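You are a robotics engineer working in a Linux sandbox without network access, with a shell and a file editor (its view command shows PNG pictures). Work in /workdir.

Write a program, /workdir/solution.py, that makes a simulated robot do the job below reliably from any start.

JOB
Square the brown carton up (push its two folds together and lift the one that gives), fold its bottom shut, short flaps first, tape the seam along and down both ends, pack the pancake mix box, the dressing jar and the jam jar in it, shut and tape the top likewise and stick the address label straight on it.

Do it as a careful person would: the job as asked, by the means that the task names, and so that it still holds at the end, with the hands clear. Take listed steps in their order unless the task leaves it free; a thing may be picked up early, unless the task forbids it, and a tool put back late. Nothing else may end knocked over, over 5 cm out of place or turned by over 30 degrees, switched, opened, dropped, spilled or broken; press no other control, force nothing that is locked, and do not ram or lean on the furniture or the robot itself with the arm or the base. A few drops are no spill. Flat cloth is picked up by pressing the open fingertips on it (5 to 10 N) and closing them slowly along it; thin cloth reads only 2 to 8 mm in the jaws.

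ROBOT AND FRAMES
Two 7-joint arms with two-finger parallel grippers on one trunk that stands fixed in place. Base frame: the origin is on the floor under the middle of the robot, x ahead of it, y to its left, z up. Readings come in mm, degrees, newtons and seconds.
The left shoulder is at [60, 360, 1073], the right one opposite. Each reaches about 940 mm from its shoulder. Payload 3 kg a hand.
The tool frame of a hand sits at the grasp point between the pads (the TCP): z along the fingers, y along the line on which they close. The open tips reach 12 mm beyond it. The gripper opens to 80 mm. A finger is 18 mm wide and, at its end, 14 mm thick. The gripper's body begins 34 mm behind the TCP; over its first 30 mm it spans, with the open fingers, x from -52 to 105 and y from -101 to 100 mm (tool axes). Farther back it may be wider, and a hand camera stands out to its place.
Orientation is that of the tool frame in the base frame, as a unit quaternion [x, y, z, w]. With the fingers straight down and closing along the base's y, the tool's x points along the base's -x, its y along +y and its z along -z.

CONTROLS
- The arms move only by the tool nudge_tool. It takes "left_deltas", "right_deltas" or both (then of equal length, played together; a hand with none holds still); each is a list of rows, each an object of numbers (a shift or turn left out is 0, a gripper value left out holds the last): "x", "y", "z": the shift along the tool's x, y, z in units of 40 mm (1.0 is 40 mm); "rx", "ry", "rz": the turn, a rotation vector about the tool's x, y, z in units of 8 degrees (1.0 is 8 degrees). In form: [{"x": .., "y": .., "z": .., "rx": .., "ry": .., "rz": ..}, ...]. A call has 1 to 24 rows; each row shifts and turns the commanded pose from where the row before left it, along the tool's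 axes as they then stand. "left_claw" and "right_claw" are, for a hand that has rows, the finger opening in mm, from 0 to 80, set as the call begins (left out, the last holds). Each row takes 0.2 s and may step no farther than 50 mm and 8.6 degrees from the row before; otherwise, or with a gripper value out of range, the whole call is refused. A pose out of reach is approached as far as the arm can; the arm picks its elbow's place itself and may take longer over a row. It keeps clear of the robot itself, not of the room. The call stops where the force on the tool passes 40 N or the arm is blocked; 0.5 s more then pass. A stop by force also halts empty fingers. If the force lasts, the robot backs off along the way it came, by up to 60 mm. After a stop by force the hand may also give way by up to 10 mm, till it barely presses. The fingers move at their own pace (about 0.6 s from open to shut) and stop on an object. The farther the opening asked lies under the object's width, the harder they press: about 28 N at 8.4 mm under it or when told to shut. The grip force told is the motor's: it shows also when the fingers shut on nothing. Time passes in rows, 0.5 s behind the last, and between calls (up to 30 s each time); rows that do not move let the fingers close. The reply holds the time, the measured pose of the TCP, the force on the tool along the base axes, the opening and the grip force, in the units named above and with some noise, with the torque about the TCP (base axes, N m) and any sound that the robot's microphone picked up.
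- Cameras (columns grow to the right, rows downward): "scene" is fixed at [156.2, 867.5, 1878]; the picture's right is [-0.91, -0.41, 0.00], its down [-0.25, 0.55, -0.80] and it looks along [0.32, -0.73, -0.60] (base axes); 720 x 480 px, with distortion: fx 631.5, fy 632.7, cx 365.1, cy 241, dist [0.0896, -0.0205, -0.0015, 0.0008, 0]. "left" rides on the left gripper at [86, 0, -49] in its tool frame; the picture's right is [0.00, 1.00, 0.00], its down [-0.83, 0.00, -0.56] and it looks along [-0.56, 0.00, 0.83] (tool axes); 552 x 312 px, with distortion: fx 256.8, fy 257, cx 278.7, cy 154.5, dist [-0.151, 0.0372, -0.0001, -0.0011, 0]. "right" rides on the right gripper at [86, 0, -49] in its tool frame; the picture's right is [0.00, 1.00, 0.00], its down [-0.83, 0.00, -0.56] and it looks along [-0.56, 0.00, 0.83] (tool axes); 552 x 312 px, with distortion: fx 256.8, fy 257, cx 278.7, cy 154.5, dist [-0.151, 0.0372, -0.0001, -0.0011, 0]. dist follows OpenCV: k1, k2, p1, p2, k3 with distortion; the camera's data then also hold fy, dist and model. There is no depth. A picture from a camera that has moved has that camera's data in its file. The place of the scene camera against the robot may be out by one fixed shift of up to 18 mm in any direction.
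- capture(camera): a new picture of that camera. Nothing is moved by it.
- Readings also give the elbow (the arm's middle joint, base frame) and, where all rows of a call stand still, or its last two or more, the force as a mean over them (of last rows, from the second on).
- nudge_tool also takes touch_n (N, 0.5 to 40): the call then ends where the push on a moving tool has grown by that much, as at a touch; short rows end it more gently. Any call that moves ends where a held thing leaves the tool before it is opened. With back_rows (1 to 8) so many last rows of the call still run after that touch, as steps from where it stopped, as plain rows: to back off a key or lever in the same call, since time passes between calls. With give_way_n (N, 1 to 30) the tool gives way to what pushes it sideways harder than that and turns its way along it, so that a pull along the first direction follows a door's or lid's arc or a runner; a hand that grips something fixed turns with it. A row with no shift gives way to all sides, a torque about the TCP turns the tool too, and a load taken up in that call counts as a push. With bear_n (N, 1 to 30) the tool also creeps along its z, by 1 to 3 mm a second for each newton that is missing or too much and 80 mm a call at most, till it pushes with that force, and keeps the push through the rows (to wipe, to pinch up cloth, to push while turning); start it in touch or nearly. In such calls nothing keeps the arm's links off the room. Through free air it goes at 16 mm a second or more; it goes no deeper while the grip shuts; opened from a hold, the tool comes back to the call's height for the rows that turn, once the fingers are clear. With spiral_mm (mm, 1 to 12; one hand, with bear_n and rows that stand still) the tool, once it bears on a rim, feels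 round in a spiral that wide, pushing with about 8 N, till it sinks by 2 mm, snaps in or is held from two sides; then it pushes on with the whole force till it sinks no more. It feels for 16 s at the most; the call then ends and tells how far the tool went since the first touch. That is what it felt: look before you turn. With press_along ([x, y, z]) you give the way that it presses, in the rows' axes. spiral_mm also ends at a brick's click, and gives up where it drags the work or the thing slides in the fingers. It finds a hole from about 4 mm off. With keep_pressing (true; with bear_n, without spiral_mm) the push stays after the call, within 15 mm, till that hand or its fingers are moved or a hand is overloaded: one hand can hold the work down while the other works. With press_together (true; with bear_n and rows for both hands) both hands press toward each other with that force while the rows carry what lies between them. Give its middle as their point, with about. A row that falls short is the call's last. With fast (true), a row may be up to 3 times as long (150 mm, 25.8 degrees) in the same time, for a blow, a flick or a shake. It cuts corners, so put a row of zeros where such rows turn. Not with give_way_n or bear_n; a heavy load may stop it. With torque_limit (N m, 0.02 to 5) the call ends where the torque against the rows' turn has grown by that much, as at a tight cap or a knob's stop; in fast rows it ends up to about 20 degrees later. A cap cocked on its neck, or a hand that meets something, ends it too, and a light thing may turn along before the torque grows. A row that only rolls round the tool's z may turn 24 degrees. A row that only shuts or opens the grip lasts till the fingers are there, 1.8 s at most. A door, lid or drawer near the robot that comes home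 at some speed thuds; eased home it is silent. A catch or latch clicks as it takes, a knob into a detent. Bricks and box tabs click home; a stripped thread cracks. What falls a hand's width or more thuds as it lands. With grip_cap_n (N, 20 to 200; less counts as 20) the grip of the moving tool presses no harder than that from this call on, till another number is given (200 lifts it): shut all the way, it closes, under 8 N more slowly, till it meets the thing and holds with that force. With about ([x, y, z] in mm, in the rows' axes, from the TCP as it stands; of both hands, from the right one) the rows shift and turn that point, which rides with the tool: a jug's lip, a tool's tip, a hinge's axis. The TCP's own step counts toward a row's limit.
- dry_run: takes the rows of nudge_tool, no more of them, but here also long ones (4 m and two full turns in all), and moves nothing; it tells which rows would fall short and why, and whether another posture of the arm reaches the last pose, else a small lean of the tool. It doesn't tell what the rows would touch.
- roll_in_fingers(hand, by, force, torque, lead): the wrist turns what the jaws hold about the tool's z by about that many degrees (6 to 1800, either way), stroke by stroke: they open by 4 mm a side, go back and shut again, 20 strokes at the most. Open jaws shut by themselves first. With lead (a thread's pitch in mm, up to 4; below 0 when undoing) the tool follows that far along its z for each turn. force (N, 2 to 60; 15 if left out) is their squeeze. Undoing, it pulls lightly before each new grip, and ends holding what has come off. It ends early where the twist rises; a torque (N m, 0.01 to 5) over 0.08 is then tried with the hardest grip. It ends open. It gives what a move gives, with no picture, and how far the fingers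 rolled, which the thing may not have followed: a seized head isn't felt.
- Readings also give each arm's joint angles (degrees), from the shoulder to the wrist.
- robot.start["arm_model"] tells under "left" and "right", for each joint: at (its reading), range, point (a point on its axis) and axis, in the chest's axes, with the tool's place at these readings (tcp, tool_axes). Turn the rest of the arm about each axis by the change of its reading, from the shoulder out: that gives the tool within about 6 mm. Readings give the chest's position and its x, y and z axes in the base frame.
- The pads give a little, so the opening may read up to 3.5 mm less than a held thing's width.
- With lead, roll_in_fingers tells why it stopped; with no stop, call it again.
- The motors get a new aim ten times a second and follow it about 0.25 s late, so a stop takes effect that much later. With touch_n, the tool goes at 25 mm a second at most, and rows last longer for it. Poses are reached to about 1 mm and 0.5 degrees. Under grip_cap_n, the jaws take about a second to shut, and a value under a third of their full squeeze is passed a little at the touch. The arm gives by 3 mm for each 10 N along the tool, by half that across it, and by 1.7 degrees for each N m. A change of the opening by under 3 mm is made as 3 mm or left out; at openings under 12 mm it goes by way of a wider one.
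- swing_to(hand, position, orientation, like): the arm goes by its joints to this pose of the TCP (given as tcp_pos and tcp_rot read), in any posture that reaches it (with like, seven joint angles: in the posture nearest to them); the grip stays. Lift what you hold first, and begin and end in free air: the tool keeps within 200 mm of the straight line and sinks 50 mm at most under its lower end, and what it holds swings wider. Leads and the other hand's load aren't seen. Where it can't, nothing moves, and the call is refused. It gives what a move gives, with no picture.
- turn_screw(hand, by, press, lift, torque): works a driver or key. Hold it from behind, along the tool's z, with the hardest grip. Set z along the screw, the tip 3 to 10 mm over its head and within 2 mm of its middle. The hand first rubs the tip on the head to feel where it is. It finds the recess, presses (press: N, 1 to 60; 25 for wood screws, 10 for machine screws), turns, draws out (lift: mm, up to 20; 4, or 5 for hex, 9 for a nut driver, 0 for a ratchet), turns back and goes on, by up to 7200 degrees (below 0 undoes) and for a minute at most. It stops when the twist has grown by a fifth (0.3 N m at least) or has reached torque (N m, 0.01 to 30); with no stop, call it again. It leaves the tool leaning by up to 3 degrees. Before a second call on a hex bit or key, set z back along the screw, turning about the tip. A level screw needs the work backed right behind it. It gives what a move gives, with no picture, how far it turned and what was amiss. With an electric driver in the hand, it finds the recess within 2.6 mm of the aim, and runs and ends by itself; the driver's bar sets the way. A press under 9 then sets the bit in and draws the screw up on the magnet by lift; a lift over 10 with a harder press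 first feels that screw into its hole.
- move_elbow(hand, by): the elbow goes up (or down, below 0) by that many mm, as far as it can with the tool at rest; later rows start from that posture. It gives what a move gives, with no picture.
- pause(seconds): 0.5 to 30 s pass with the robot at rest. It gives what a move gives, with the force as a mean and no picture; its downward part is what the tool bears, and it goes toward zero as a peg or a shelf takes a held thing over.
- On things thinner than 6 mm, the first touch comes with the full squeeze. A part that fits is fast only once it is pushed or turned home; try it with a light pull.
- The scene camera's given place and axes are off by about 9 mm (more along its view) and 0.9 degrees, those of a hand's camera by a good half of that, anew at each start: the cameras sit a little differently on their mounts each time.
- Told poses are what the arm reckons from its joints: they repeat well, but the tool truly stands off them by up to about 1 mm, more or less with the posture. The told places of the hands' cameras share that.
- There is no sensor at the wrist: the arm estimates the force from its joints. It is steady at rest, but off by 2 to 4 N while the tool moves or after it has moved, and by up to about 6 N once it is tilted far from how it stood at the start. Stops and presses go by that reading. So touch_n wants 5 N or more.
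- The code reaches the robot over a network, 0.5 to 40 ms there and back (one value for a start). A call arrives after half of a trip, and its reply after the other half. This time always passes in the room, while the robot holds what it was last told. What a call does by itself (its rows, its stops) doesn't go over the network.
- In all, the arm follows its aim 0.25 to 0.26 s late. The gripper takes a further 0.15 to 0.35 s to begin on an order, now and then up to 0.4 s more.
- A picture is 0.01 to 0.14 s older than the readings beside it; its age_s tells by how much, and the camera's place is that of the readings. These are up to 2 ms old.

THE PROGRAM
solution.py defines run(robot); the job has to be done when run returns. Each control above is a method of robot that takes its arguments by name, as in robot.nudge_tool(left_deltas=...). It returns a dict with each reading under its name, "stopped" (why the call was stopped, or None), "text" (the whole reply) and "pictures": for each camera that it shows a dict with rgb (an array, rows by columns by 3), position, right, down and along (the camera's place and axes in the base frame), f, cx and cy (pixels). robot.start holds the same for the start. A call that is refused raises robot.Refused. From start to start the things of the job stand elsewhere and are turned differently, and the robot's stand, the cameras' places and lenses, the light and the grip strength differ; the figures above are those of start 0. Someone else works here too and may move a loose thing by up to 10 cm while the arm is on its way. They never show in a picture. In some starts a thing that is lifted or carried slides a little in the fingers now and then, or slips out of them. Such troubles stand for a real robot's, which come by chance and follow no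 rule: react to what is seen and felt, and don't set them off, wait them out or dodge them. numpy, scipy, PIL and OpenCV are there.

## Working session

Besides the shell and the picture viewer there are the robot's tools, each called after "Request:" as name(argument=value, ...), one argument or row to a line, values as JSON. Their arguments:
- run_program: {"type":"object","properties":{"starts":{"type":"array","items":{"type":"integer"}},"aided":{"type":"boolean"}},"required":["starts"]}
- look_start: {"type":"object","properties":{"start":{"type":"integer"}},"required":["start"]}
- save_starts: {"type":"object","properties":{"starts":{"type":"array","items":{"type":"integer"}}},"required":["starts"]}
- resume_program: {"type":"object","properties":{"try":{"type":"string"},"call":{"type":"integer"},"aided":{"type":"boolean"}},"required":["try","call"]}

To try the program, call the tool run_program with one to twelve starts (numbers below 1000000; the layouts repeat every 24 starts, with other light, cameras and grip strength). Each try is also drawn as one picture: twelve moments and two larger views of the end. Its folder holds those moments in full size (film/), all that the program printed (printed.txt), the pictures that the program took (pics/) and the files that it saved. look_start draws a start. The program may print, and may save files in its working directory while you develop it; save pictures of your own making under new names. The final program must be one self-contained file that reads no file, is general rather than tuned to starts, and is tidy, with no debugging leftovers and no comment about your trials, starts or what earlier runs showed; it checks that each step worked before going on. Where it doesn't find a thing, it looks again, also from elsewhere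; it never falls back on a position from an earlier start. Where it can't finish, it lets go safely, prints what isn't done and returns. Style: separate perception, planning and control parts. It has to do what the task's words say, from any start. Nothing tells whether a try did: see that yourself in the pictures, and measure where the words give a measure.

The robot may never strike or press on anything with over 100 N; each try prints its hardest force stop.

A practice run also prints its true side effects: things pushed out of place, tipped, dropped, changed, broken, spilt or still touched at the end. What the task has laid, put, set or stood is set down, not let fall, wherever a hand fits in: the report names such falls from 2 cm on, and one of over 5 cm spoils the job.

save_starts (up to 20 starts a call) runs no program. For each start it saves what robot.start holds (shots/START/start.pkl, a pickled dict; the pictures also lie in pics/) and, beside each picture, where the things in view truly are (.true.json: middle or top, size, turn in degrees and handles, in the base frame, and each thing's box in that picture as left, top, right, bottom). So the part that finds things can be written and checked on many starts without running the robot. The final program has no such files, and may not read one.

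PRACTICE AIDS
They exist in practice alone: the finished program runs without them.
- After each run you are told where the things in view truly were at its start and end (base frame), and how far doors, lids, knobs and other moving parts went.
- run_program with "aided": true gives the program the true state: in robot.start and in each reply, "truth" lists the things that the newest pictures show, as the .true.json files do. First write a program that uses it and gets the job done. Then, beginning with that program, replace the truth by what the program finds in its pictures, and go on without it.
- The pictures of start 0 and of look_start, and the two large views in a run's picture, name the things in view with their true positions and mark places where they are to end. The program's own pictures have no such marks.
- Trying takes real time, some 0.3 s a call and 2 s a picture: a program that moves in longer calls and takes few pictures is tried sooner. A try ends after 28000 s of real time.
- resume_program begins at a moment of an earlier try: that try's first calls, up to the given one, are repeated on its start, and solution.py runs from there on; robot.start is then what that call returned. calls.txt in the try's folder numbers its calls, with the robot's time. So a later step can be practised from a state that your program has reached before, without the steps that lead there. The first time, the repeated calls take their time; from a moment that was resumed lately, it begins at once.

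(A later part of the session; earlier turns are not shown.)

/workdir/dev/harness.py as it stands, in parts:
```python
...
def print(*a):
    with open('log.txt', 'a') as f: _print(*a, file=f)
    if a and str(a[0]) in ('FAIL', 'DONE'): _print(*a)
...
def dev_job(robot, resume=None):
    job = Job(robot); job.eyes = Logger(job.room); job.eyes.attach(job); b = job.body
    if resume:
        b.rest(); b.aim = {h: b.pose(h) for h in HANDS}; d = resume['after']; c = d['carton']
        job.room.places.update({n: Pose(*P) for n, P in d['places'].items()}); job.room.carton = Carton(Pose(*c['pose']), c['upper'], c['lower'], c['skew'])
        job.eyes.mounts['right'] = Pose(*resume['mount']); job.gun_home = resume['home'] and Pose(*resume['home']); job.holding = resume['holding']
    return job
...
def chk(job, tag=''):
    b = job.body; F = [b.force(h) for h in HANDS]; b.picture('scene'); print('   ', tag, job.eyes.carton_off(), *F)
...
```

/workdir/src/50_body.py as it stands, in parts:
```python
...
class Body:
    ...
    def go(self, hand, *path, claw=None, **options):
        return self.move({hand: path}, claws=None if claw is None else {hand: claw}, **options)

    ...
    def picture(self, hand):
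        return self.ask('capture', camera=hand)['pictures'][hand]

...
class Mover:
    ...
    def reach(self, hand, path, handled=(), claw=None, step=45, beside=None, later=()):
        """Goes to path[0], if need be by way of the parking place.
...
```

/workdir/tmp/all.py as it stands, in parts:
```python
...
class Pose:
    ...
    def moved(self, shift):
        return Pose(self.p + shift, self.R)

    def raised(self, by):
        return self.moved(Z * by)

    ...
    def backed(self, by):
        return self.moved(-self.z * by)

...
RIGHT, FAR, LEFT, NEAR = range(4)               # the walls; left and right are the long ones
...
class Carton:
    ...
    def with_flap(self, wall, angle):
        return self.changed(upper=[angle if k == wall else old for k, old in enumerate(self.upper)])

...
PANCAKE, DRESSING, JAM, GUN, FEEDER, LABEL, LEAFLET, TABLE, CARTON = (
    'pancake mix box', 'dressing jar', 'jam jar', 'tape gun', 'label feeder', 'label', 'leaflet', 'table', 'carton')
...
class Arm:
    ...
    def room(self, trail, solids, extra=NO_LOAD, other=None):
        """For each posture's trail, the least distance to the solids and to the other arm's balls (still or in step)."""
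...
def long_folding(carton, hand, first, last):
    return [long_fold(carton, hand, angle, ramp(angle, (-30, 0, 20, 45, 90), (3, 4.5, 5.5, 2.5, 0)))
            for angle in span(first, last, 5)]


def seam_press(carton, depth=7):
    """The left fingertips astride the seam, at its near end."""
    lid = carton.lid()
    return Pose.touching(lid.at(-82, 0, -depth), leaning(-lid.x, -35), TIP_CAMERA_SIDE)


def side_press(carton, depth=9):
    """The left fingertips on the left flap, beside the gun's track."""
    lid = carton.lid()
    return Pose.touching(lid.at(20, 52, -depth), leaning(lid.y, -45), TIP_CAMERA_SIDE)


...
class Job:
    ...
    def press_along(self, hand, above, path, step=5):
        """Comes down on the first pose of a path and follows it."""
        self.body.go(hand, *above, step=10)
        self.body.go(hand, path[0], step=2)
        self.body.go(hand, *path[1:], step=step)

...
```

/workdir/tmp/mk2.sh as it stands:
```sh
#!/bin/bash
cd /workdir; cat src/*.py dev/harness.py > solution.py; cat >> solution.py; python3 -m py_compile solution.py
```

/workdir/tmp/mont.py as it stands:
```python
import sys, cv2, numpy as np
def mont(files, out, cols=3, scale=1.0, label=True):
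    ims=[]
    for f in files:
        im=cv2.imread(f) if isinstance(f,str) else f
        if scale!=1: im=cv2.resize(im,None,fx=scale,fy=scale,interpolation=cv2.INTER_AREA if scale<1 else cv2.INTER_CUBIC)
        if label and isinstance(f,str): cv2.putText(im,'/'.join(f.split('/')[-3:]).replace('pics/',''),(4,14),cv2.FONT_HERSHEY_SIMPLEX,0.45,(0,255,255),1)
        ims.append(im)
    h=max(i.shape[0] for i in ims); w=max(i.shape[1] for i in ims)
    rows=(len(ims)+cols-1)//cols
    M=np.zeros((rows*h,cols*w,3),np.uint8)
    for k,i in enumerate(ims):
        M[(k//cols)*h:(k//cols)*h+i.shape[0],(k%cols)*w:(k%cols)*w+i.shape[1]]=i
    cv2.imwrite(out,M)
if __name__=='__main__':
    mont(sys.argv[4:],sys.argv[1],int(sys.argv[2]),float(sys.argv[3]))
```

```bash
cd /workdir; cut -c1-200 runs/074_start22/log.txt | sed -n 1,140p
```

```text
== 0 survey 0 call 0
  survey 3 True  leaf 65/105 labe 67/84 tape 143/172 panc 60/72 dres 23/30 jam  25/30 cart 595/807
    1 t34 7  all 2446/2945 mount [ 3.  -4.  -4.5] [-0.2  0.2  0.2] tabl [ 791.7 -328.1] 0 leaf [ 941.  -128.2] 7 labe [ 687.8 -625.9] 8 tape [ 889.5 -595.7] 71 panc [662.1 -21. ] -87 dres [790.  -15.5
== 1 square_up 34 call 15
    2 t41 r   panc 36/36 [662.4 -21.1] -87 err(-0.6 1.9 -0.2)  
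    3 t46 r   panc 36/36 [661.8 -20.7] -87 err(-1.2 2.3 -0.4)  
    4 t75   cart 231/300 [ 627.1 -229.7] -8.2  2.0 err[-1.1  1.9 -0.2] true  skew 2.0  
    5 t77   cart 227/299 [ 627.  -229.9] -8.2  2.0 err[-1.2  1.7 -0.2] true  skew 2.0  
    6 t148   cart 290/367 [ 627.3 -327. ] 0.0  90.9 err[-2.2  2.1 -0.3] true  skew 91.3  
== 2 stand_up 148 call 65
    7 t186   cart 244/350 [ 644.5 -215.8] -0.1 [ 2  1 -1 -1] 87.6 err[ 1.   0.4 -0.4] true 0 -0 0 0 skew 86.8  
== 3 close 186 call 79
    8 t196 r   tape 84/86 [ 890.  -596.7] 71 err(0.0 1.3 -0.1)  
    9 t202 r   tape 84/86 [ 889.5 -596.6] 71 err(-0.5 1.4 -0.2)  
   10 t217 r   tape 85/86 [ 890.9 -596.5] 71 err(0.9 1.5 0.1)  
   11 t238 r   tape 74/86 [ 828.2 -505.1] 66 err(0.2 1.9 -0.4)  
   12 t243   cart 257/366 [ 644.3 -215.2] 0.0 [ 1  1 -1 -1] 87.0 err[ 0.8  0.9 -0.4] true 0 -0 0 0 skew 86.8  
   13 t277   cart 216/304 [ 645.3 -214.8] -0.7 [ 1 58 -1 -3] 87.5 err[ 0.3  0.6 -0.4] true 0 56 -0 0 skew 87.5  
   14 t311   cart 254/313 [ 646.8 -210.9] -0.8 [ 0 57  0 57] 87.2 err[-0.8  3.1 -0.4] true 1 56 -0 55 skew 87.5  
   15 t377   cart 96/99 [ 644.7 -206.5] -2.0 [90 90 90 90] 87.2 err[-1.8  1.9 -0.1] true 90 90 90 90 skew 88.1  
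   16 t382 r   tape 73/86 [ 828.2 -505.5] 66   
   17 t386 r   tape 71/86 [ 828.1 -505.5] 66   
   18 t397 r   tape 59/75 [ 828.2 -505.9] 66 err(0.2 1.1 -0.3)  
   19 t405 lifted [ 2.8  1.9 10.7] [-0.3 -1.2 -3.7] 21.8 rips 0 snaps 0 (array([-39.6,  17.4,   0.5]), 0)
   20 t415 above [ 2.9  2.3 10.8] [-0.5 -0.9 -3.2] 21.8 rips 0 snaps 0 (array([-40.3,  17.8,   0.8]), 90)
   21 t431 far [ 2.5  2.6 11.3] [-0.9  0.5 -2.7] 21.8 rips 1 snaps 0 (array([-39.8,  17.5,   0.4]), 90)
   22 t458 top [-0.8  1.8  8.3] [-4.1  0.8  2.8] 21.8 rips 11 snaps 0 (array([-40. ,  17. ,   0.6]), 90)
   23 t478 near [2.9 2.2 8. ] [-3.2  0.5 -1.8] 21.8 rips 14 snaps 0 (array([-40.2,  17.1,   0.3]), 90)
   24 t493 cut [3.5 1.  7.9] [-3.8 -0.7 -0.7] 21.8 rips 14 snaps 1 (array([-40.4,  17.4,   1.2]), 90)
== 4 return_gun 520 call 203
   25 t524 r   tape 73/86 [ 828.5 -504.8] 66 err(-0.5 1.2 -0.5)  
   26 t530 r   tape 72/86 [ 828.4 -504.4] 66 err(-0.6 1.6 -0.5)  
   27 t536 r   tape 85/86 [ 829.7 -504.6] 66 err(0.7 1.4 -0.3)  
   28 t559 r   tape 84/86 [ 889.6 -593.6] 70 err(-0.4 1.4 -0.4)  
== 5 turn_over 559 call 219
   29 t565 MISS  cart 96/197 [ 644.7 -206.5] -2.0 [90 90 90 90] 87.2 err[-1.8  3.4 -0.4] true 90 90 90 90 skew 88.1  
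   30 t569   cart 199/388 [ 645.7 -207.2] -1.1 [90 90 90 90] 87.2 err[-0.8  2.4 -0.4] true 90 90 90 90 skew 88.1  
   31 t633 MISS  cart 171/286 [ 648. -215.] 0.0 [0 0 0 0] 90.0 err[-11.    0.   -0.3] true 1 0 1 1 skew 88.1  
   32 t639   cart 446/638 [ 658.6 -213.4] -0.1 [ 2 -1 -1  1] 90.0 err[-0.4  1.6 -0.3] true 1 0 1 1 skew 88.1 BY 11 
== 6 open_out 639 call 248
   33 t650 r   dres 17/17 [789.6 -15.5] 0 err(-1.4 2.5 0.0)  
   34 t653 r   dres 17/17 [790.6 -14.7] 0 err(-0.4 3.3 0.0)  
   35 t672 r   jam  16/16 [786.6  74.1] 0 err(-1.4 3.1 0.0)  
   36 t681 l   jam  13/18 [789.6  67.9] 0 err(1.6 -3.1 0.0)  
   37 t702   cart 186/283 [ 658.7 -215.6] 0.3 [ 3 -1 -1 -2] 90.0 err[-0.3 -0.7 -0.3] true 1 0 1 1 skew 88.1  
   38 t739   cart 246/299 [ 657.8 -215.6] 0.3 [-73  -1 -67  -2] 90.0 err[-0.2  1.  -0.3] true -68 0 -67 1 skew 88.1  
== 7 pack 739 call 293
   39 t747   cart 247/305 [ 657.7 -214.5] 0.4 [-71  -1 -69  -2] 90.0 err[-0.2  2.1 -0.3] true -68 0 -67 1 skew 88.1  
   40 t759 r   panc 36/36 [585.9  67.6] -87 err(-1.1 2.6 -0.2)  
   41 t768 r   panc 36/36 [585.8  67.1] -87 err(-1.2 2.1 -0.2)  
   42 t797 r   panc 30/36 [ 655.2 -212.1] 91 err(-1.8 2.9 0.7)  
   43 t799   cart 254/304 [ 657.8 -214.3] 0.6 [-71  -1 -69  -2] 90.0 err[-0.2  1.9 -0.3] true -68 0 -67 1 skew 88.1  
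   44 t806 r   dres 17/17 [735.3  -6.4] 0 err(-0.7 2.6 0.0)  
   45 t815 r   dres 17/17 [736.5  -8. ] 0 err(0.5 1.0 0.0)  
   46 t837 r   dres 17/17 [ 718.1 -211. ] 63 err(0.1 2.0 0.0)  
   47 t840   cart 224/281 [ 657.6 -214.4] 0.2 [-67  -1 -72  -1] 90.0 err[-0.4  1.9 -0.3] true -68 0 -67 1 skew 88.1  
   48 t851 r   jam  16/16 [736.7  83.1] 0 err(-1.3 2.1 0.0)  
   49 t855 r   jam  18/18 [738.   84.2] 0 err(0.0 3.2 0.0)  
   50 t884 r MISS  [ 597.9 -214.6] 147 err(-4.1 0.4 0.0)  
   51 t886 r   jam  9/11 [ 601.7 -211.9] 147 err(-0.3 3.1 0.0)  
== 8 gather 886 call 362
   52 t889   cart 244/316 [ 659.2 -214.2] 0.2 [-68   0 -70  -3] 90.0 err[ 1.2  2.2 -0.2] true -68 0 -67 1 skew 88.1  
   53 t924   cart 216/289 [ 660.5 -212.6] -0.3 [ -8   1 -12  -2] 90.0 err[ 2.5  3.6 -0.3] true -7 0 -13 1 skew 88.1  
== 9 close 924 call 374
   54 t932 r   tape 83/86 [ 889.9 -593.7] 70 err(-0.1 1.3 -0.3)  
   55 t938 r   tape 84/86 [ 889.8 -594.2] 70 err(-0.2 0.8 -0.3)  
   56 t946 r   tape 80/85 [ 889.9 -593. ] 70 err(-0.1 2.0 -0.3)  
   57 t964 r   tape 77/86 [ 832.9 -502.9] 66 err(-0.1 2.1 -0.1) BY 9 
   58 t969   cart 220/288 [ 658.9 -213.4] -0.2 [ -8   0 -13  -1] 90.0 err[ 1.   2.8 -0.3] true -7 0 -13 1 skew 88.1  
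   59 t989   cart 221/300 [ 649.2 -211.7] -0.8 [ -8  -1 -13  -1] 90.0 err[ 0.3  2.9 -0.3] true -8 0 -14 1 skew 88.1  
   60 t1025   cart 208/257 [ 647.7 -210.4] -0.6 [ -9  54 -12   2] 90.0 err[-1.5  4.2 -0.2] true -8 55 -14 1 skew 88.1  
   61 t1060   cart 237/278 [ 647.8 -210.4] -0.3 [ -9  54 -12  59] 90.0 err[-1.5  4.1 -0.2] true -8 55 -14 54 skew 88.1  
   62 t1129   cart 103/104 [ 648.4 -209.3] -1.8 [90 90 90 90] 90.0 err[-1.1  2.4 -0.3] true 90 90 90 - skew 88.1  
   63 t1133 r   tape 70/86 [ 833.  -502.9] 66   
   64 t1138 r   tape 71/86 [ 832.9 -502.9] 66   
   65 t1148 r   tape 59/75 [ 832.3 -503.5] 66 err(-0.7 1.5 -0.3)  
   66 t1157 lifted [-0.8  0.3 13.4] [ 0.7 -0.3 -4.6] 21.8 rips 14 snaps 1 (array([-43.2,  16.7,   3.1]), 0)
   67 t1167 above [ 0.   0.8 12.3] [ 0.3 -0.1 -3.3] 21.8 rips 14 snaps 1 (array([-44.2,  17.3,   1.5]), 90)
   68 t1183 far [-0.2  0.9 12.6] [2.2 0.2 0.2] 21.8 rips 5 snaps 1 (array([-43.6,  17.3,   1.5]), 89)
   69 t1210 top [-1.7  5.4 12.8] [ 0.5 -0.8 -1. ] 21.8 rips 13 snaps 1 (array([-44. ,  17.2,   2.5]), 90)
   70 t1229 near [ 4.5  1.4 10.3] [-8.9 -0.7 -0.6] 21.8 rips 17 snaps 2 (array([-42.5,  17.3,   2.1]), 90)
   71 t1239 cut [ 2.3  2.5 11.8] [-0.6  0.2 -3.8] 21.8 rips 17 snaps 2 (array([-43.3,  17.2,   1.7]), 90)
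== 10 return_gun 1268 call 503
   72 t1273 r   tape 72/86 [ 831.1 -501.9] 65 err(0.1 2.1 -0.3)  
   73 t1276 r   tape 71/86 [ 831.  -501.9] 65 err(-0.0 2.1 -0.3)  
   74 t1283 r   tape 86/86 [ 832.2 -502.2] 65 err(1.2 1.8 -0.1)  
   75 t1304 r   tape 83/86 [ 887.4 -595.2] 68 err(-0.6 1.8 -0.8)  
== 11 label 1304 call 519
   76 t1311 MISS  cart 92/200 [ 648.4 -209.3] -1.8 [90 90 90 90] 90.0 err[-1.5 -0.2 -0.2] true 90 90 90 90 skew 88.1  
   77 t1315   cart 196/393 [ 648.8 -207. ] -1.4 [90 90 90 90] 90.0 err[-1.2  1.9 -0.2] true 90 90 90 90 skew 88.1  
   78 t1321 r   labe 42/42 [ 688.9 -626. ] 8 err(0.9 2.0 0.0)  
   79 t1326 r   labe 41/42 [ 688.5 -626.8] 8 err(0.5 1.2 -0.1)  
   80 t1338 peeled [ 1.5  0.7 -0.1] [0.7 0.6 0.1] 0.3 rips 17 snaps 3 (array([-1.8, -9.1, 58.1]), 49)
   81 t1348 over [0.7 1.4 0.9] [0.5 0.2 0.9] 0.3 rips 17 snaps 3 (array([-1.8, -7.6, 57.8]), 55)
   82 t1403 MISS  cart 101/201 [ 648.8 -207. ] -1.4 [90 90 90 90] 90.0 err[-0.2  1.6 -0.2] true 90 90 90 90 skew 88.0  
   83 t1408   cart 190/393 [ 647.1 -206.3] -1.6 [90 90 90 90] 90.0 err[-1.8  2.4 -0.2] true 90 90 90 90 skew 88.0  
DONE 1420
```

View /workdir/runs/074_start22/film.png

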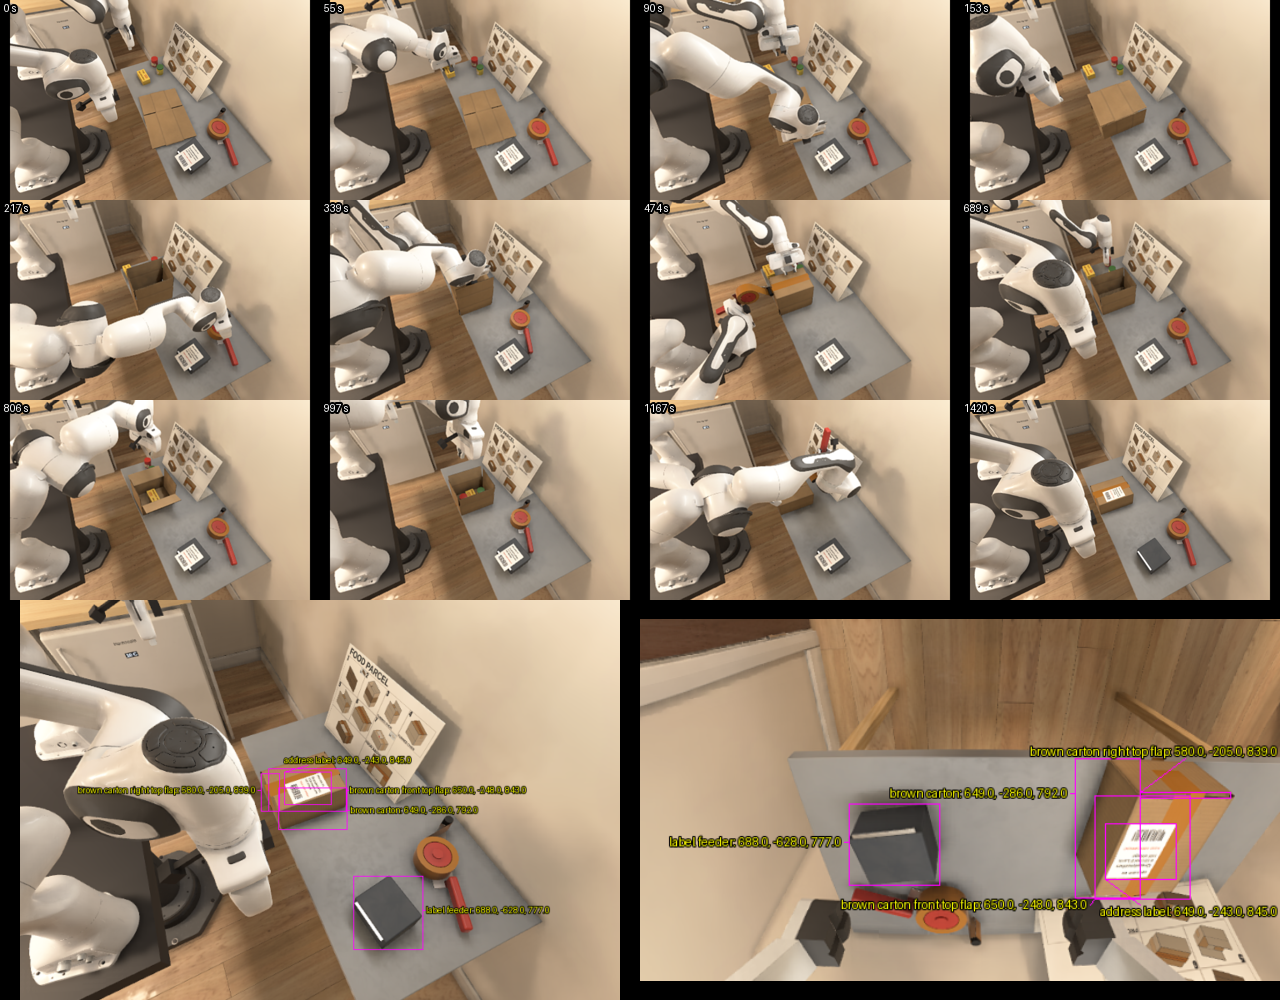

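```bash
cd /workdir; cat runs/074_start15/calls.txt | sed -n 125,175p | cut -c1-160; cat tmp/state.py
```

```text
125 270.4 s nudge_tool
126 272.1 s nudge_tool
127 274.3 s nudge_tool
128 275.6 s nudge_tool
129 276.9 s nudge_tool
130 277.0 s dry_run
131 279.1 s nudge_tool
132 279.1 s capture
133 282.4 s dry_run
134 285.3 s nudge_tool
135 285.3 s capture
136 294.5 s nudge_tool
137 294.6 s dry_run
138 298.7 s nudge_tool
139 300.3 s nudge_tool
140 301.8 s nudge_tool
141 307.1 s nudge_tool
142 311.5 s nudge_tool
143 315.8 s nudge_tool
144 317.1 s nudge_tool
145 317.2 s dry_run
146 321.3 s nudge_tool
147 321.3 s capture
148 327.4 s nudge_tool
149 327.4 s dry_run
150 331.5 s nudge_tool
151 333.1 s nudge_tool
152 334.6 s nudge_tool
153 339.9 s nudge_tool
154 344.1 s nudge_tool
155 348.4 s nudge_tool
156 349.9 s nudge_tool
157 350.0 s dry_run
158 354.1 s nudge_tool
159 354.2 s capture
160 360.8 s dry_run
161 365.0 s nudge_tool
162 365.7 s nudge_tool
163 367.4 s nudge_tool
164 368.4 s nudge_tool
165 369.3 s nudge_tool
166 370.4 s nudge_tool
167 371.6 s nudge_tool
168 373.2 s nudge_tool
169 374.3 s nudge_tool
170 376.6 s dry_run
171 380.7 s nudge_tool
172 383.6 s nudge_tool
173 385.1 s nudge_tool
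174 389.7 s nudge_tool
175 391.2 s nudge_tool
"""state.py lookfile -> python literal for dev_job(robot, resume=...)"""
import pickle,sys,numpy as np
D=pickle.load(open(sys.argv[1],'rb')); d=D['after']; r=lambda P:P and (np.round(P[0],2).tolist(),np.round(P[1],6).tolist())
c=d['carton']; after=dict(places={n:r(P) for n,P in d['places'].items()},carton=dict(pose=r(c['pose']),upper=[float(a) for a in c['upper']],lower=list(c['lower']),skew=float(c['skew'])))
print(repr(dict(after=after,mount=r(D['mount']),home=r(D['home']),holding=D['holding'])).replace('[[','np.array([[').replace(']])',']]))'))
```

```bash
cd /workdir
S=$(python3 tmp/state.py runs/074_start15/look017.pkl); tmp/mk2.sh <<E
def run(robot):
    job = dev_job(robot, resume=$S); self = job
    body, mover, carton = self.body, self.mover, self.room.carton
    (hold, _), first = short_hold(carton, 90), carton.upper[LEFT]
    mover.reach('right', [hold.raised(90), hold], (CARTON,), 80)
    body.go('right', hold.raised(65))
    for pose, opening in (short_hold(carton, angle) for angle in (54, 60, 66, 73, 81, 90)):
        body.go('right', pose, claw=opening, step=4)
    chk(job, 'hold')
    self.room.carton = carton.with_flap(FAR, 90).with_flap(NEAR, 90)
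    fold, rest = long_folding(carton, 'left', first, max(45, first)), long_folding(carton, 'left', max(45, first), 90)
    above = [fold[0].raised(20).moved(carton.pose.y * 60), fold[0].raised(20), fold[0].raised(9)]
    mover.reach('left', above + fold, (CARTON,), 0, later=rest + [seam_press(carton), side_press(carton)])
    self.press_along('left', above[1:], fold)
    chk(job, 'left45')
    body.go('right', hold.backed(25), step=5)
    body.go('right', hold.backed(150))
    chk(job, 'right off')
    for k in range(0, len(rest), 3):
        body.go('left', *rest[k:k+3], step=5); chk(job, 'left rest %d' % k)
    self.room.carton = self.room.carton.with_flap(LEFT, 90)
    fold = long_folding(carton, 'right', carton.upper[RIGHT], 90)
    above = [fold[0].raised(40), fold[0].raised(9)]
    self.mover.reach('right', above + fold, (CARTON,), 0)
    self.press_along('right', above, fold[:2])
    chk(job, 'r0')
    for k in range(2, len(fold), 2):
        try: body.go('right', *fold[k:k+2], step=5)
        except Trouble as e: print('T', e); chk(job, 'stop'); break
        chk(job, 'r%d' % (5*k+5))
    body.picture('left'); body.picture('right')
E
```

```text
(no output)
```

Request:
resume_program(
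  try="074_start15",
  call=159,
  aided=true,
)

```text
start 15: the program ran to its end; ended at 411 s after 56 calls; force stops 0; side effects: food carton back bottom is still touched; food carton front bottom is still touched; picture: runs/075_start15/film.png
truly, at the start (base frame, mm): brown carton middle [679.0, -294.0, 742.0], turned -80.0 degrees; pancake mix box middle [665.0, 43.0, 761.0], turned 87.0 degrees; brown carton inside top [635.0, -302.0, 818.0], turned -80.0 degrees; dressing jar middle [762.0, 36.0, 772.0], turned 27.0 degrees; jam jar middle [787.0, -50.0, 772.0], turned 74.0 degrees; address label middle [693.0, -642.0, 815.0], turned -106.0 degrees; brown carton back bottom flap middle [616.0, -457.0, 751.0], turned to 0.0 degrees (shut 90.0, open 0.0); brown carton right bottom flap middle [625.0, -486.0, 744.0], turned to -0.0 degrees (shut 90.0, open 0.0); brown carton front bottom flap middle [591.0, -309.0, 742.0], turned to 0.0 degrees (shut 90.0, open 0.0); brown carton left bottom flap middle [590.0, -279.0, 748.0], turned to 0.0 degrees (shut 90.0, open 0.0); brown carton back wall middle [703.0, -442.0, 751.0], turned to 178.0 degrees (shut 90.0, open 0.0); label feeder middle [718.0, -649.0, 777.0], turned -106.0 degrees; brown carton left wall middle [674.0, -265.0, 748.0], turned to 2.0 degrees (shut 90.0, open 0.0); leaflet middle [931.0, -157.0, 885.0], turned -94.0 degrees; brown carton back top flap middle [791.0, -428.0, 751.0], turned to 0.0 degrees (shut 90.0, open 0.0)
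truly, at the end (base frame, mm): brown carton middle [635.0, -292.0, 866.0], turned 0.0 degrees; pancake mix box middle [588.0, 48.0, 761.0], turned 87.0 degrees; brown carton inside top [635.0, -215.0, 911.0], turned 0.0 degrees; dressing jar middle [762.0, 36.0, 772.0], turned 27.0 degrees; jam jar middle [787.0, -50.0, 772.0], turned 74.0 degrees; address label middle [693.0, -642.0, 815.0], turned -106.0 degrees; brown carton left bottom flap middle [569.0, -217.0, 913.0], turned to 90.7 degrees (shut 90.0, open 0.0); brown carton right bottom flap middle [707.0, -214.0, 913.0], turned to 90.1 degrees (shut 90.0, open 0.0); brown carton front bottom flap middle [635.0, -254.0, 923.0], turned to 80.7 degrees (shut 90.0, open 0.0); brown carton back bottom flap middle [641.0, -177.0, 917.0], turned to 90.4 degrees (shut 90.0, open 0.0); brown carton left wall middle [531.0, -215.0, 866.0], turned to 87.5 degrees (shut 90.0, open 0.0); brown carton back wall middle [641.0, -138.0, 866.0], turned to 92.4 degrees (shut 90.0, open 0.0); brown carton left top flap middle [531.0, -215.0, 781.0], turned to 0.0 degrees (shut 90.0, open 0.0); leaflet middle [931.0, -157.0, 885.0], turned -94.0 degrees; red tape gun middle [779.0, -472.0, 769.0], turned 98.0 degrees
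truly, parts that move: brown carton back bottom flap turns from 90 (shut) to 0 (open) degrees: 0 at the start, -1.8 to 90.4 on the way, 90.4 at the end; brown carton right bottom flap turns from 90 (shut) to 0 (open) degrees: -0 at the start, -0.1 to 109.9 on the way, 90.1 at the end; brown carton front bottom flap turns from 90 (shut) to 0 (open) degrees: 0 at the start, -1.2 to 80.7 on the way, 80.7 at the end; brown carton left bottom flap turns from 90 (shut) to 0 (open) degrees: 0 at the start, 0 to 105 on the way, 90.7 at the end; brown carton back wall turns from 90 (shut) to 0 (open) degrees: 178 at the start, 45 to 178 on the way, 92.4 at the end; brown carton left wall turns from 90 (shut) to 0 (open) degrees: 2 at the start, 2 to 135 on the way, 87.5 at the end; brown carton back top flap turns from 90 (shut) to 0 (open) degrees: 0 at the start, -1.2 to 0.8 on the way, 0.1 at the end; brown carton front top flap turns from 90 (shut) to 0 (open) degrees: 0 at the start, 0 to 2.7 on the way, 1.5 at the end
```

```bash
cd /workdir; cat runs/075_start15/log.txt | cut -c1-200; ls runs/075_start15/pics | tail -8; f=$(ls runs/075_start15/pics/*png | tail -4); python3 tmp/mont.py tmp/m.png 2 1.0 $f
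```

```text
    hold err[ 1.9 -1.3 -0.4] true 1 90 -1 90 skew 87.5 [-0.9  0.2 -2.1] [-0.3 -0.9  3.9]
    left45 err[ 2.3 -1.5 -0.4] true 1 90 45 90 skew 87.5 [ 0.9 -0.1  5.3] [-0.2 -0.8  2.9]
    right off err[ 2.4 -1.4 -0.4] true -1 89 47 84 skew 87.4 [ 0.1 -1.4  2.7] [ 0.  -0.2 -0.8]
    left rest 0 err[ 2.4 -0.9 -0.4] true -1 89 56 86 skew 87.4 [ 0.6 -0.2  3.5] [-0.2  0.1 -0.5]
    left rest 3 err[ 2.4 -0.4 -0.4] true -1 89 71 88 skew 87.4 [2.  2.1 2.9] [-0.2  0.2 -0.7]
    left rest 6 err[ 2.4  0.1 -0.4] true -1 90 89 90 skew 87.4 [-0.7  1.1  3.1] [-0.1  0.1 -0.5]
    left rest 9 err[ 2.4  1.1 -0.4] true -1 90 90 90 skew 87.4 [-0.8 -0.3  8. ] [-0.2  0.  -0.5]
    r0 err[ 2.4  0.6 -0.4] true 3 90 90 90 skew 87.4 [0.9 0.5 6.8] [-5.6 -2.7 15.8]
    r15 err[ 2.4  0.6 -0.4] true 13 90 90 90 skew 87.4 [0.6 0.8 6.8] [-7.6 -0.5 17.3]
    r25 err[ 2.4  0.8 -0.4] true 22 90 90 90 skew 87.4 [0.7 0.3 6.9] [-2.9 -1.6 16. ]
    r35 err[ 2.4  1.1 -0.4] true 33 90 90 90 skew 87.4 [ 0.4 -0.1  7. ] [-2.6 -0.4 11.8]
    r45 err[ 2.4  1.2 -0.4] true 42 90 90 90 skew 87.5 [ 0.6 -0.6  7.1] [-1.2  3.1 11.1]
    r55 err[ 2.4  1.5 -0.4] true 53 90 90 90 skew 87.5 [ 0.5 -0.2  7.1] [-1.2 -0.5  6.7]
    r65 err[ 2.4  1.6 -0.4] true 63 90 90 90 skew 87.5 [0.1 0.1 7.3] [-3.9  1.3  7.4]
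    r75 err[ 2.5  0.8 -0.5] true 71 90 90 90 skew 87.5 [0.  0.7 6. ] [-1.6 -2.3 10.5]
    r85 err[ 2.5 -0.5 -0.5] true 74 90 90 90 skew 87.5 [ 1.5 -0.1  3.9] [-9.7 -2.2 24.9]
    r95 err[ 2.3 -0.1 -0.5] true 80 90 90 91 skew 87.5 [1.5 1.  3.1] [-9.4 -1.6 33.4]
246_scene.json
246_scene.png
248_scene.json
248_scene.png
249_left.json
249_left.png
250_right.json
250_right.png
```

View /workdir/tmp/m.png

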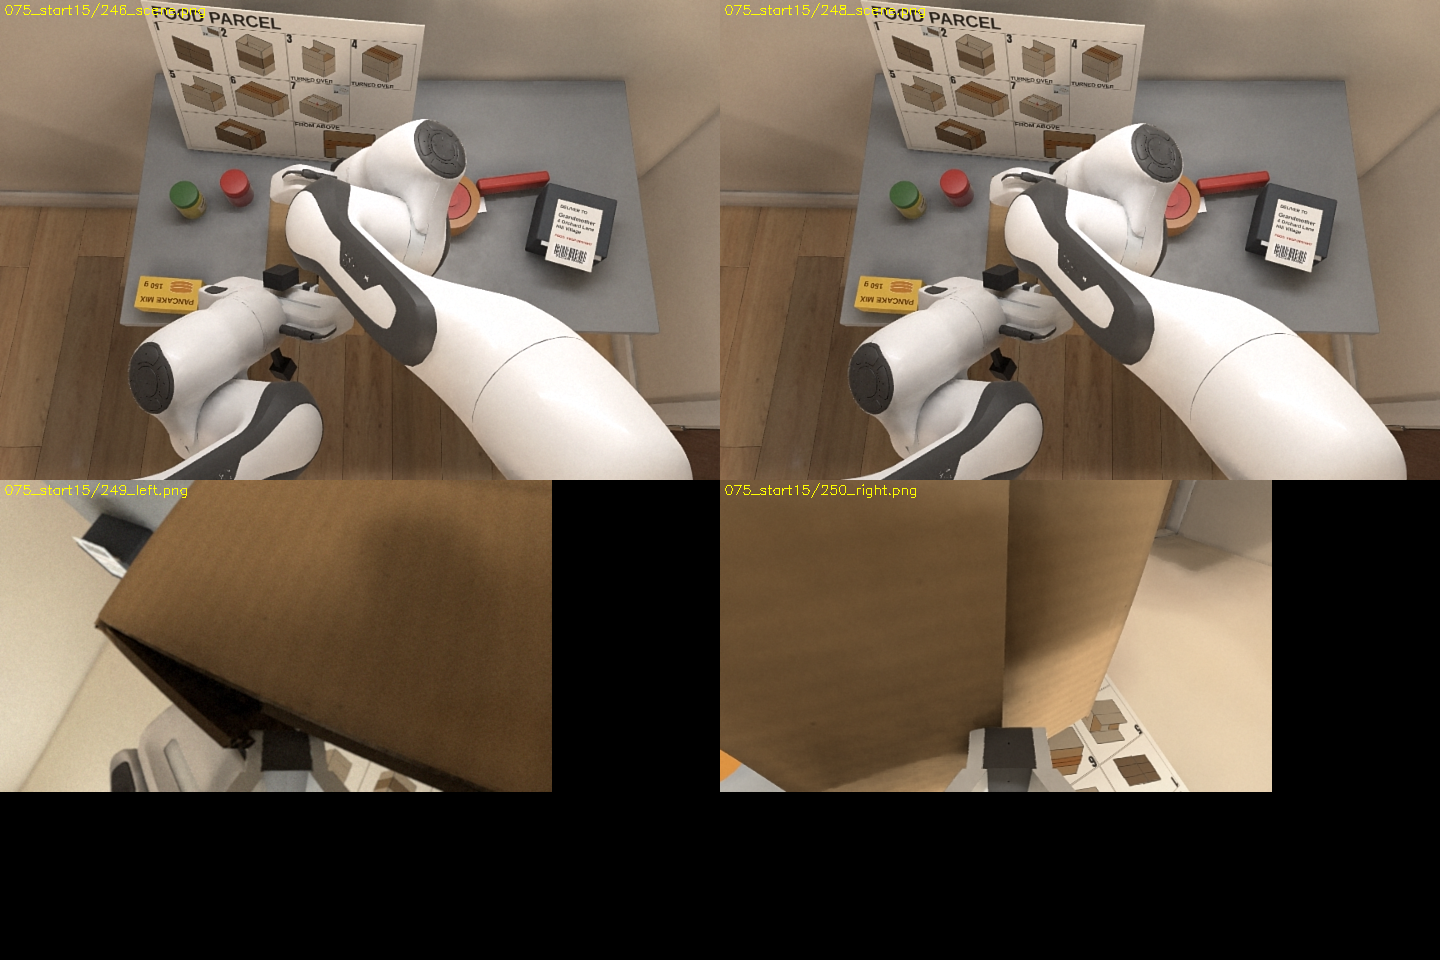

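```bash
cd /workdir; cat src/30_arms.py
```

```text
# =============================================================================================
# Planning: the arms
# =============================================================================================

TIP_CAMERA_SIDE, TIP_FAR_SIDE = vec(9, 0, 12), vec(-9, 0, 12)      # edges of the fingertips, tool frame
HAND_BALLS = np.array(                                             # x, y, z, radius in the tool frame
    [(0, y, -56, 24) for y in range(-80, 81, 20)]
    + [(0, -45, -85, 30), (0, 0, -85, 32), (0, 45, -85, 30), (-38, 0, -58, 19), (-38, 0, -72, 19),
       (88, 0, -62, 25), (52, 0, -75, 15), (0, 0, -125, 46), (0, -55, -122, 32), (0, 55, -122, 32),
       (0, 0, -170, 48), (0, 0, -210, 54)], float)
STRAIGHT_ELBOW = 30            # the fourth joint's reading when the arm is stretched
ENOUGH_MARGIN = 22             # degrees from the joints' limits beyond which nothing is gained
ENOUGH_ROOM = 25               # mm from obstacles beyond which nothing is gained
STRIDE = 35, 9                 # mm and degrees between the poses at which a path is checked
NO_LOAD = np.zeros((0, 4))


def finger_balls(opening):
    return np.array([(0, side * (opening / 2 + out), z, radius) for side in (-1, 1)
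                     for out, z, radius in ((7, 3, 9), (9, -10, 11), (13, -24, 13))], float)


class Arm:
    """The kinematics of one arm, worked out for many postures at once."""

    def __init__(self, model, chest):
        self.zero = np.array(model['at'], float)
        self.limits = np.array(model['range'], float)
        self.limits[3, 0] = STRAIGHT_ELBOW
        self.points = chest.outer(model['point'])
        self.axes = np.array([unit(chest.R @ axis) for axis in model['axis']])
        self.tool = chest @ Pose(model['tcp'], np.array(model['tool_axes'], float).T)
        self.cross = np.array([np.cross(np.eye(3), axis) for axis in self.axes])
        self.shoulder = self.points[0]

    def chain(self, q):
        """The tool's places and orientations, and the joints' points and axes."""
        angles = np.radians(q - self.zero)[:, :, None, None]
        spins = np.eye(3) + np.sin(angles) * self.cross + (1 - np.cos(angles)) * (self.cross @ self.cross)
        R, t = np.broadcast_to(np.eye(3), (len(q), 3, 3)), np.zeros((len(q), 3))
        points, directions = np.empty((len(q), 7, 3)), np.empty((len(q), 7, 3))
        for i in range(7):
            points[:, i], directions[:, i] = R @ self.points[i] + t, R @ self.axes[i]
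            R = R @ spins[:, i]
            t = points[:, i] - R @ self.points[i]
        return R @ self.tool.p + t, R @ self.tool.R, points, directions

    def nearer(self, q, pose):
        """The least joint motion toward a pose, and how far off the tool was (mm)."""
        p, R, points, directions = self.chain(q)
        Q = pose.R @ R.transpose(0, 2, 1)
        spin = np.stack([Q[:, 2, 1] - Q[:, 1, 2], Q[:, 0, 2] - Q[:, 2, 0], Q[:, 1, 0] - Q[:, 0, 1]], 1) / 2
        size = np.linalg.norm(spin, axis=1) + 1e-12
        spin *= (np.arctan2(size, (np.trace(Q, axis1=1, axis2=2) - 1) / 2) / size)[:, None]
        error = np.hstack([(pose.p - p) / 300, spin])
        J = np.concatenate([np.cross(directions, p[:, None] - points) / 300, directions], 2)
        step = np.degrees(J @ np.linalg.solve(J.transpose(0, 2, 1) @ J + 4e-4 * np.eye(6), error[:, :, None]))[:, :, 0]
        step *= np.minimum(1, 25 / (np.abs(step).max(axis=1, keepdims=True) + 1e-9))
        return q + step, 300 * np.linalg.norm(error, axis=1)

    def postures(self, pose, count=90):
        """Different postures that reach a pose."""
        q = np.random.RandomState(0).uniform(self.limits[:, 0] * 0.85, self.limits[:, 1] * 0.85, (count, 7))
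        q[:, 1], q[:, 3] = np.abs(q[:, 1]) * 0.8, 100
        for _ in range(32):
            q, off = self.nearer(q, pose)
            q = np.clip(q, self.limits[:, 0] + 4, self.limits[:, 1] - 4)
        kept = []
        for posture in q[off < 1]:
            if all(np.abs(posture - other).max() > 8 for other in kept):
                kept.append(posture)
        return np.array(kept).reshape(-1, 7)

    def follow(self, q, path):
        """The postures along a path (steps, postures, joints) and each one's least margin to the limits."""
        trail, lost = [q], np.zeros(len(q), bool)
        for pose in subdivide([path], *STRIDE)[0]:
            for _ in range(3):
                q, off = self.nearer(q, pose)
            lost |= (off > 3) | (np.abs(q - trail[-1]).max(axis=1) > 35)
            trail.append(q)
            if lost.all():
                break
        trail = np.array(trail)
        return trail, np.where(lost, -99, self.margin(trail).min(axis=0))

    def margin(self, q):
        return np.minimum(q - self.limits[:, 0], self.limits[:, 1] - q).min(axis=-1)

    def balls(self, q, extra=NO_LOAD):
        """The middles and radii of balls that cover forearm, wrist, hand and what rides on the tool."""
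        p, R, points, directions = self.chain(q)
        riding = np.vstack([HAND_BALLS, extra])
        elbow, wrist, across = points[:, 3], points[:, 5], directions[:, 5]
        links = [(wrist, 58), (wrist + 70 * across, 52), (wrist + (elbow - wrist) * 0.25 + 60 * across, 48),
                 ((elbow + wrist) / 2, 62), (wrist + (elbow - wrist) * 0.75, 66), (elbow, 80)]
        middles = np.concatenate([np.stack([middle for middle, _ in links], 1),
                                  p[:, None] + riding[:, :3] @ R.transpose(0, 2, 1)], 1)
        return middles, np.concatenate([[radius for _, radius in links], riding[:, 3]])

    def sweep(self, q, path):
        """The arm's balls at each pose of a path that it follows from one posture."""
        trail = self.follow(q, path)[0][:, 0]
        return self.balls(trail[np.minimum(np.arange(len(path)), len(trail) - 1)])

    def room(self, trail, solids, extra=NO_LOAD, other=None):
        """For each posture's trail, the least distance to the solids and to the other arm's balls (still or in step)."""
        middles, radii = self.balls(trail.reshape(-1, 7), extra)
        own = len(radii) - len(extra)
        least = np.minimum(clearance(middles, [solid for solid in solids if not solid.support], radii),
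                           clearance(middles[:, :own], [solid for solid in solids if solid.support], radii[:own]))
        least, middles = least.reshape(trail.shape[:2]), middles.reshape(*trail.shape[:2], -1, 3)
        for k, radius in enumerate(other[1] if other else ()):
            apart = np.linalg.norm(middles - other[0][:, None, None, k], axis=-1) - radii - radius
            least = np.minimum(least, apart.min(axis=-1))
        return least.min(axis=0)

    def rate(self, q, path, solids, extra=NO_LOAD, other=None):
        """How well each posture follows a path; at 0 it meets a limit or an obstacle."""
        if not len(q):
            return np.zeros(0)
        trail, margin = self.follow(q, path)
        score = np.minimum(margin, ENOUGH_MARGIN)
        able = margin > 0
        if able.any():
            room = self.room(trail[:, able], solids, extra, other)
            score[able] = np.minimum(score[able], 3 + room) + np.minimum(room, ENOUGH_ROOM) / 10 + score[able] / 10
        return score

    def best_rating(self, path, solids=(), extra=NO_LOAD):
        return self.rate(self.postures(path[0]), path, solids, extra).max(initial=-99)


def tilt_and_twist(R):
    """An orientation as a tilt from straight down (rotation vector) and a twist about the fingers."""
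    axis = np.cross(-Z, R[:, 2])
    size = np.linalg.norm(axis)
    tilt = axis / size * math.atan2(size, -R[2, 2]) if size > 1e-9 else np.zeros(3)
    return tilt, bearing((DOWN.T @ from_rotvec(-tilt) @ R)[:, 0])


def crossings(start, end):
    """Ways from one pose to another that keep the fingers as low as they can, twisting either way round."""
    (tilt0, twist0), (tilt1, twist1) = tilt_and_twist(start.R), tilt_and_twist(end.R)
    short = wrap(twist1 - twist0)
    for twist in (short, short - math.copysign(360, short)):
        if abs(twist) < 320:
            count = max(3, math.ceil(abs(twist) / 30))
            yield [Pose(start.p + (end.p - start.p) * share,
                        from_rotvec(tilt0 + (tilt1 - tilt0) * share) @ DOWN @ turn(Z, twist0 + twist * share))
                   for share in np.linspace(0, 1, count + 1)]


class Routes:
    """Finds ways through free air for one arm, from where it stands."""

    HEIGHTS = (0, 960, 1040, 1120, 1200)
    GOOD = 18

    def __init__(self, arm, q, start, solids, extra, other):
        self.arm, self.q, self.start = arm, q, start
        self.solids, self.extra, self.other = solids, extra, other

    def toward(self, goal, rate):
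        """Yields (poses before a swing, the swing's posture or None, poses after), the best first.

        rate tells how good the postures are in which the arm may arrive."""
        found, tried = [], set()
        for height in self.HEIGHTS:
            lifted, hover = (pose.at_height(max(height, pose.p[2])) for pose in (self.start, goal))
            if (lifted.p[2], hover.p[2]) in tried:
                continue
            tried.add((lifted.p[2], hover.p[2]))
            for crossing in self.direct(lifted, hover):
                way = crossing + [goal]
                rating, q = self.travel(self.q, [self.start] + way)
                if rating[0] > 0:
                    rating = min(rating[0], rate(q)[0])
                    if rating >= self.GOOD:
                        yield [], None, way
                    else:
                        found.append((rating, ([], None, way)))
            if 1000 < height < 1200:
                found += self.swings(lifted, hover, goal, rate)
        found.sort(key=lambda entry: -entry[0])
        yield from (route for rating, route in found[:8] if rating > 0)

    def direct(self, lifted, hover):
        """Straight crossings, then ones that bend toward the robot, to the arm's own side or away from the robot."""
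        outward = unit(level((lifted.p + hover.p) / 2 - self.arm.shoulder))
        aside = np.cross(Z, outward) * np.sign(self.arm.shoulder[1])
        for bend in (0 * Z, -110 * outward, 160 * aside, 70 * outward, 160 * aside - 110 * outward):
            for crossing in crossings(lifted, hover):
                shares = np.linspace(0, 1, len(crossing))
                yield [pose.moved(bend * sin(180 * share)) for pose, share in zip(crossing, shares)]

    def travel(self, q, way):
        """Rates a way through free air.  Where it starts or ends near something, it may stay that near."""
        trail, margin = self.arm.follow(q, way)
        if (margin <= 0).all():
            return margin, trail[-1]
        return np.minimum(np.minimum(margin + 8, 30), self.clearness(trail)), trail[-1]

    def clearness(self, trail):
        room, *ends = (self.arm.room(part, self.solids, self.extra, self.other) for part in (trail, trail[:1], trail[-1:]))
        return np.where(room >= np.maximum(np.minimum(*ends), -8) - 1, 30, room - 6)

    def swings(self, lifted, hover, goal, rate):
        rating, q = self.travel(self.q, [self.start, lifted])
        postures = self.arm.postures(hover)
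        if rating[0] <= 0 or not len(postures):
            return []
        ratings, arrived = self.travel(postures, [hover, goal])
        ratings = np.minimum(ratings, rate(arrived))
        trail = q + (postures - q) * np.linspace(0, 1, 25)[:, None, None]
        ratings = np.minimum(ratings, self.clearness(trail) - 8) - np.abs(postures - q).max(axis=1) / 60
        return [(rating, ([lifted], posture, [hover, goal])) for rating, posture in zip(ratings, postures)]
```

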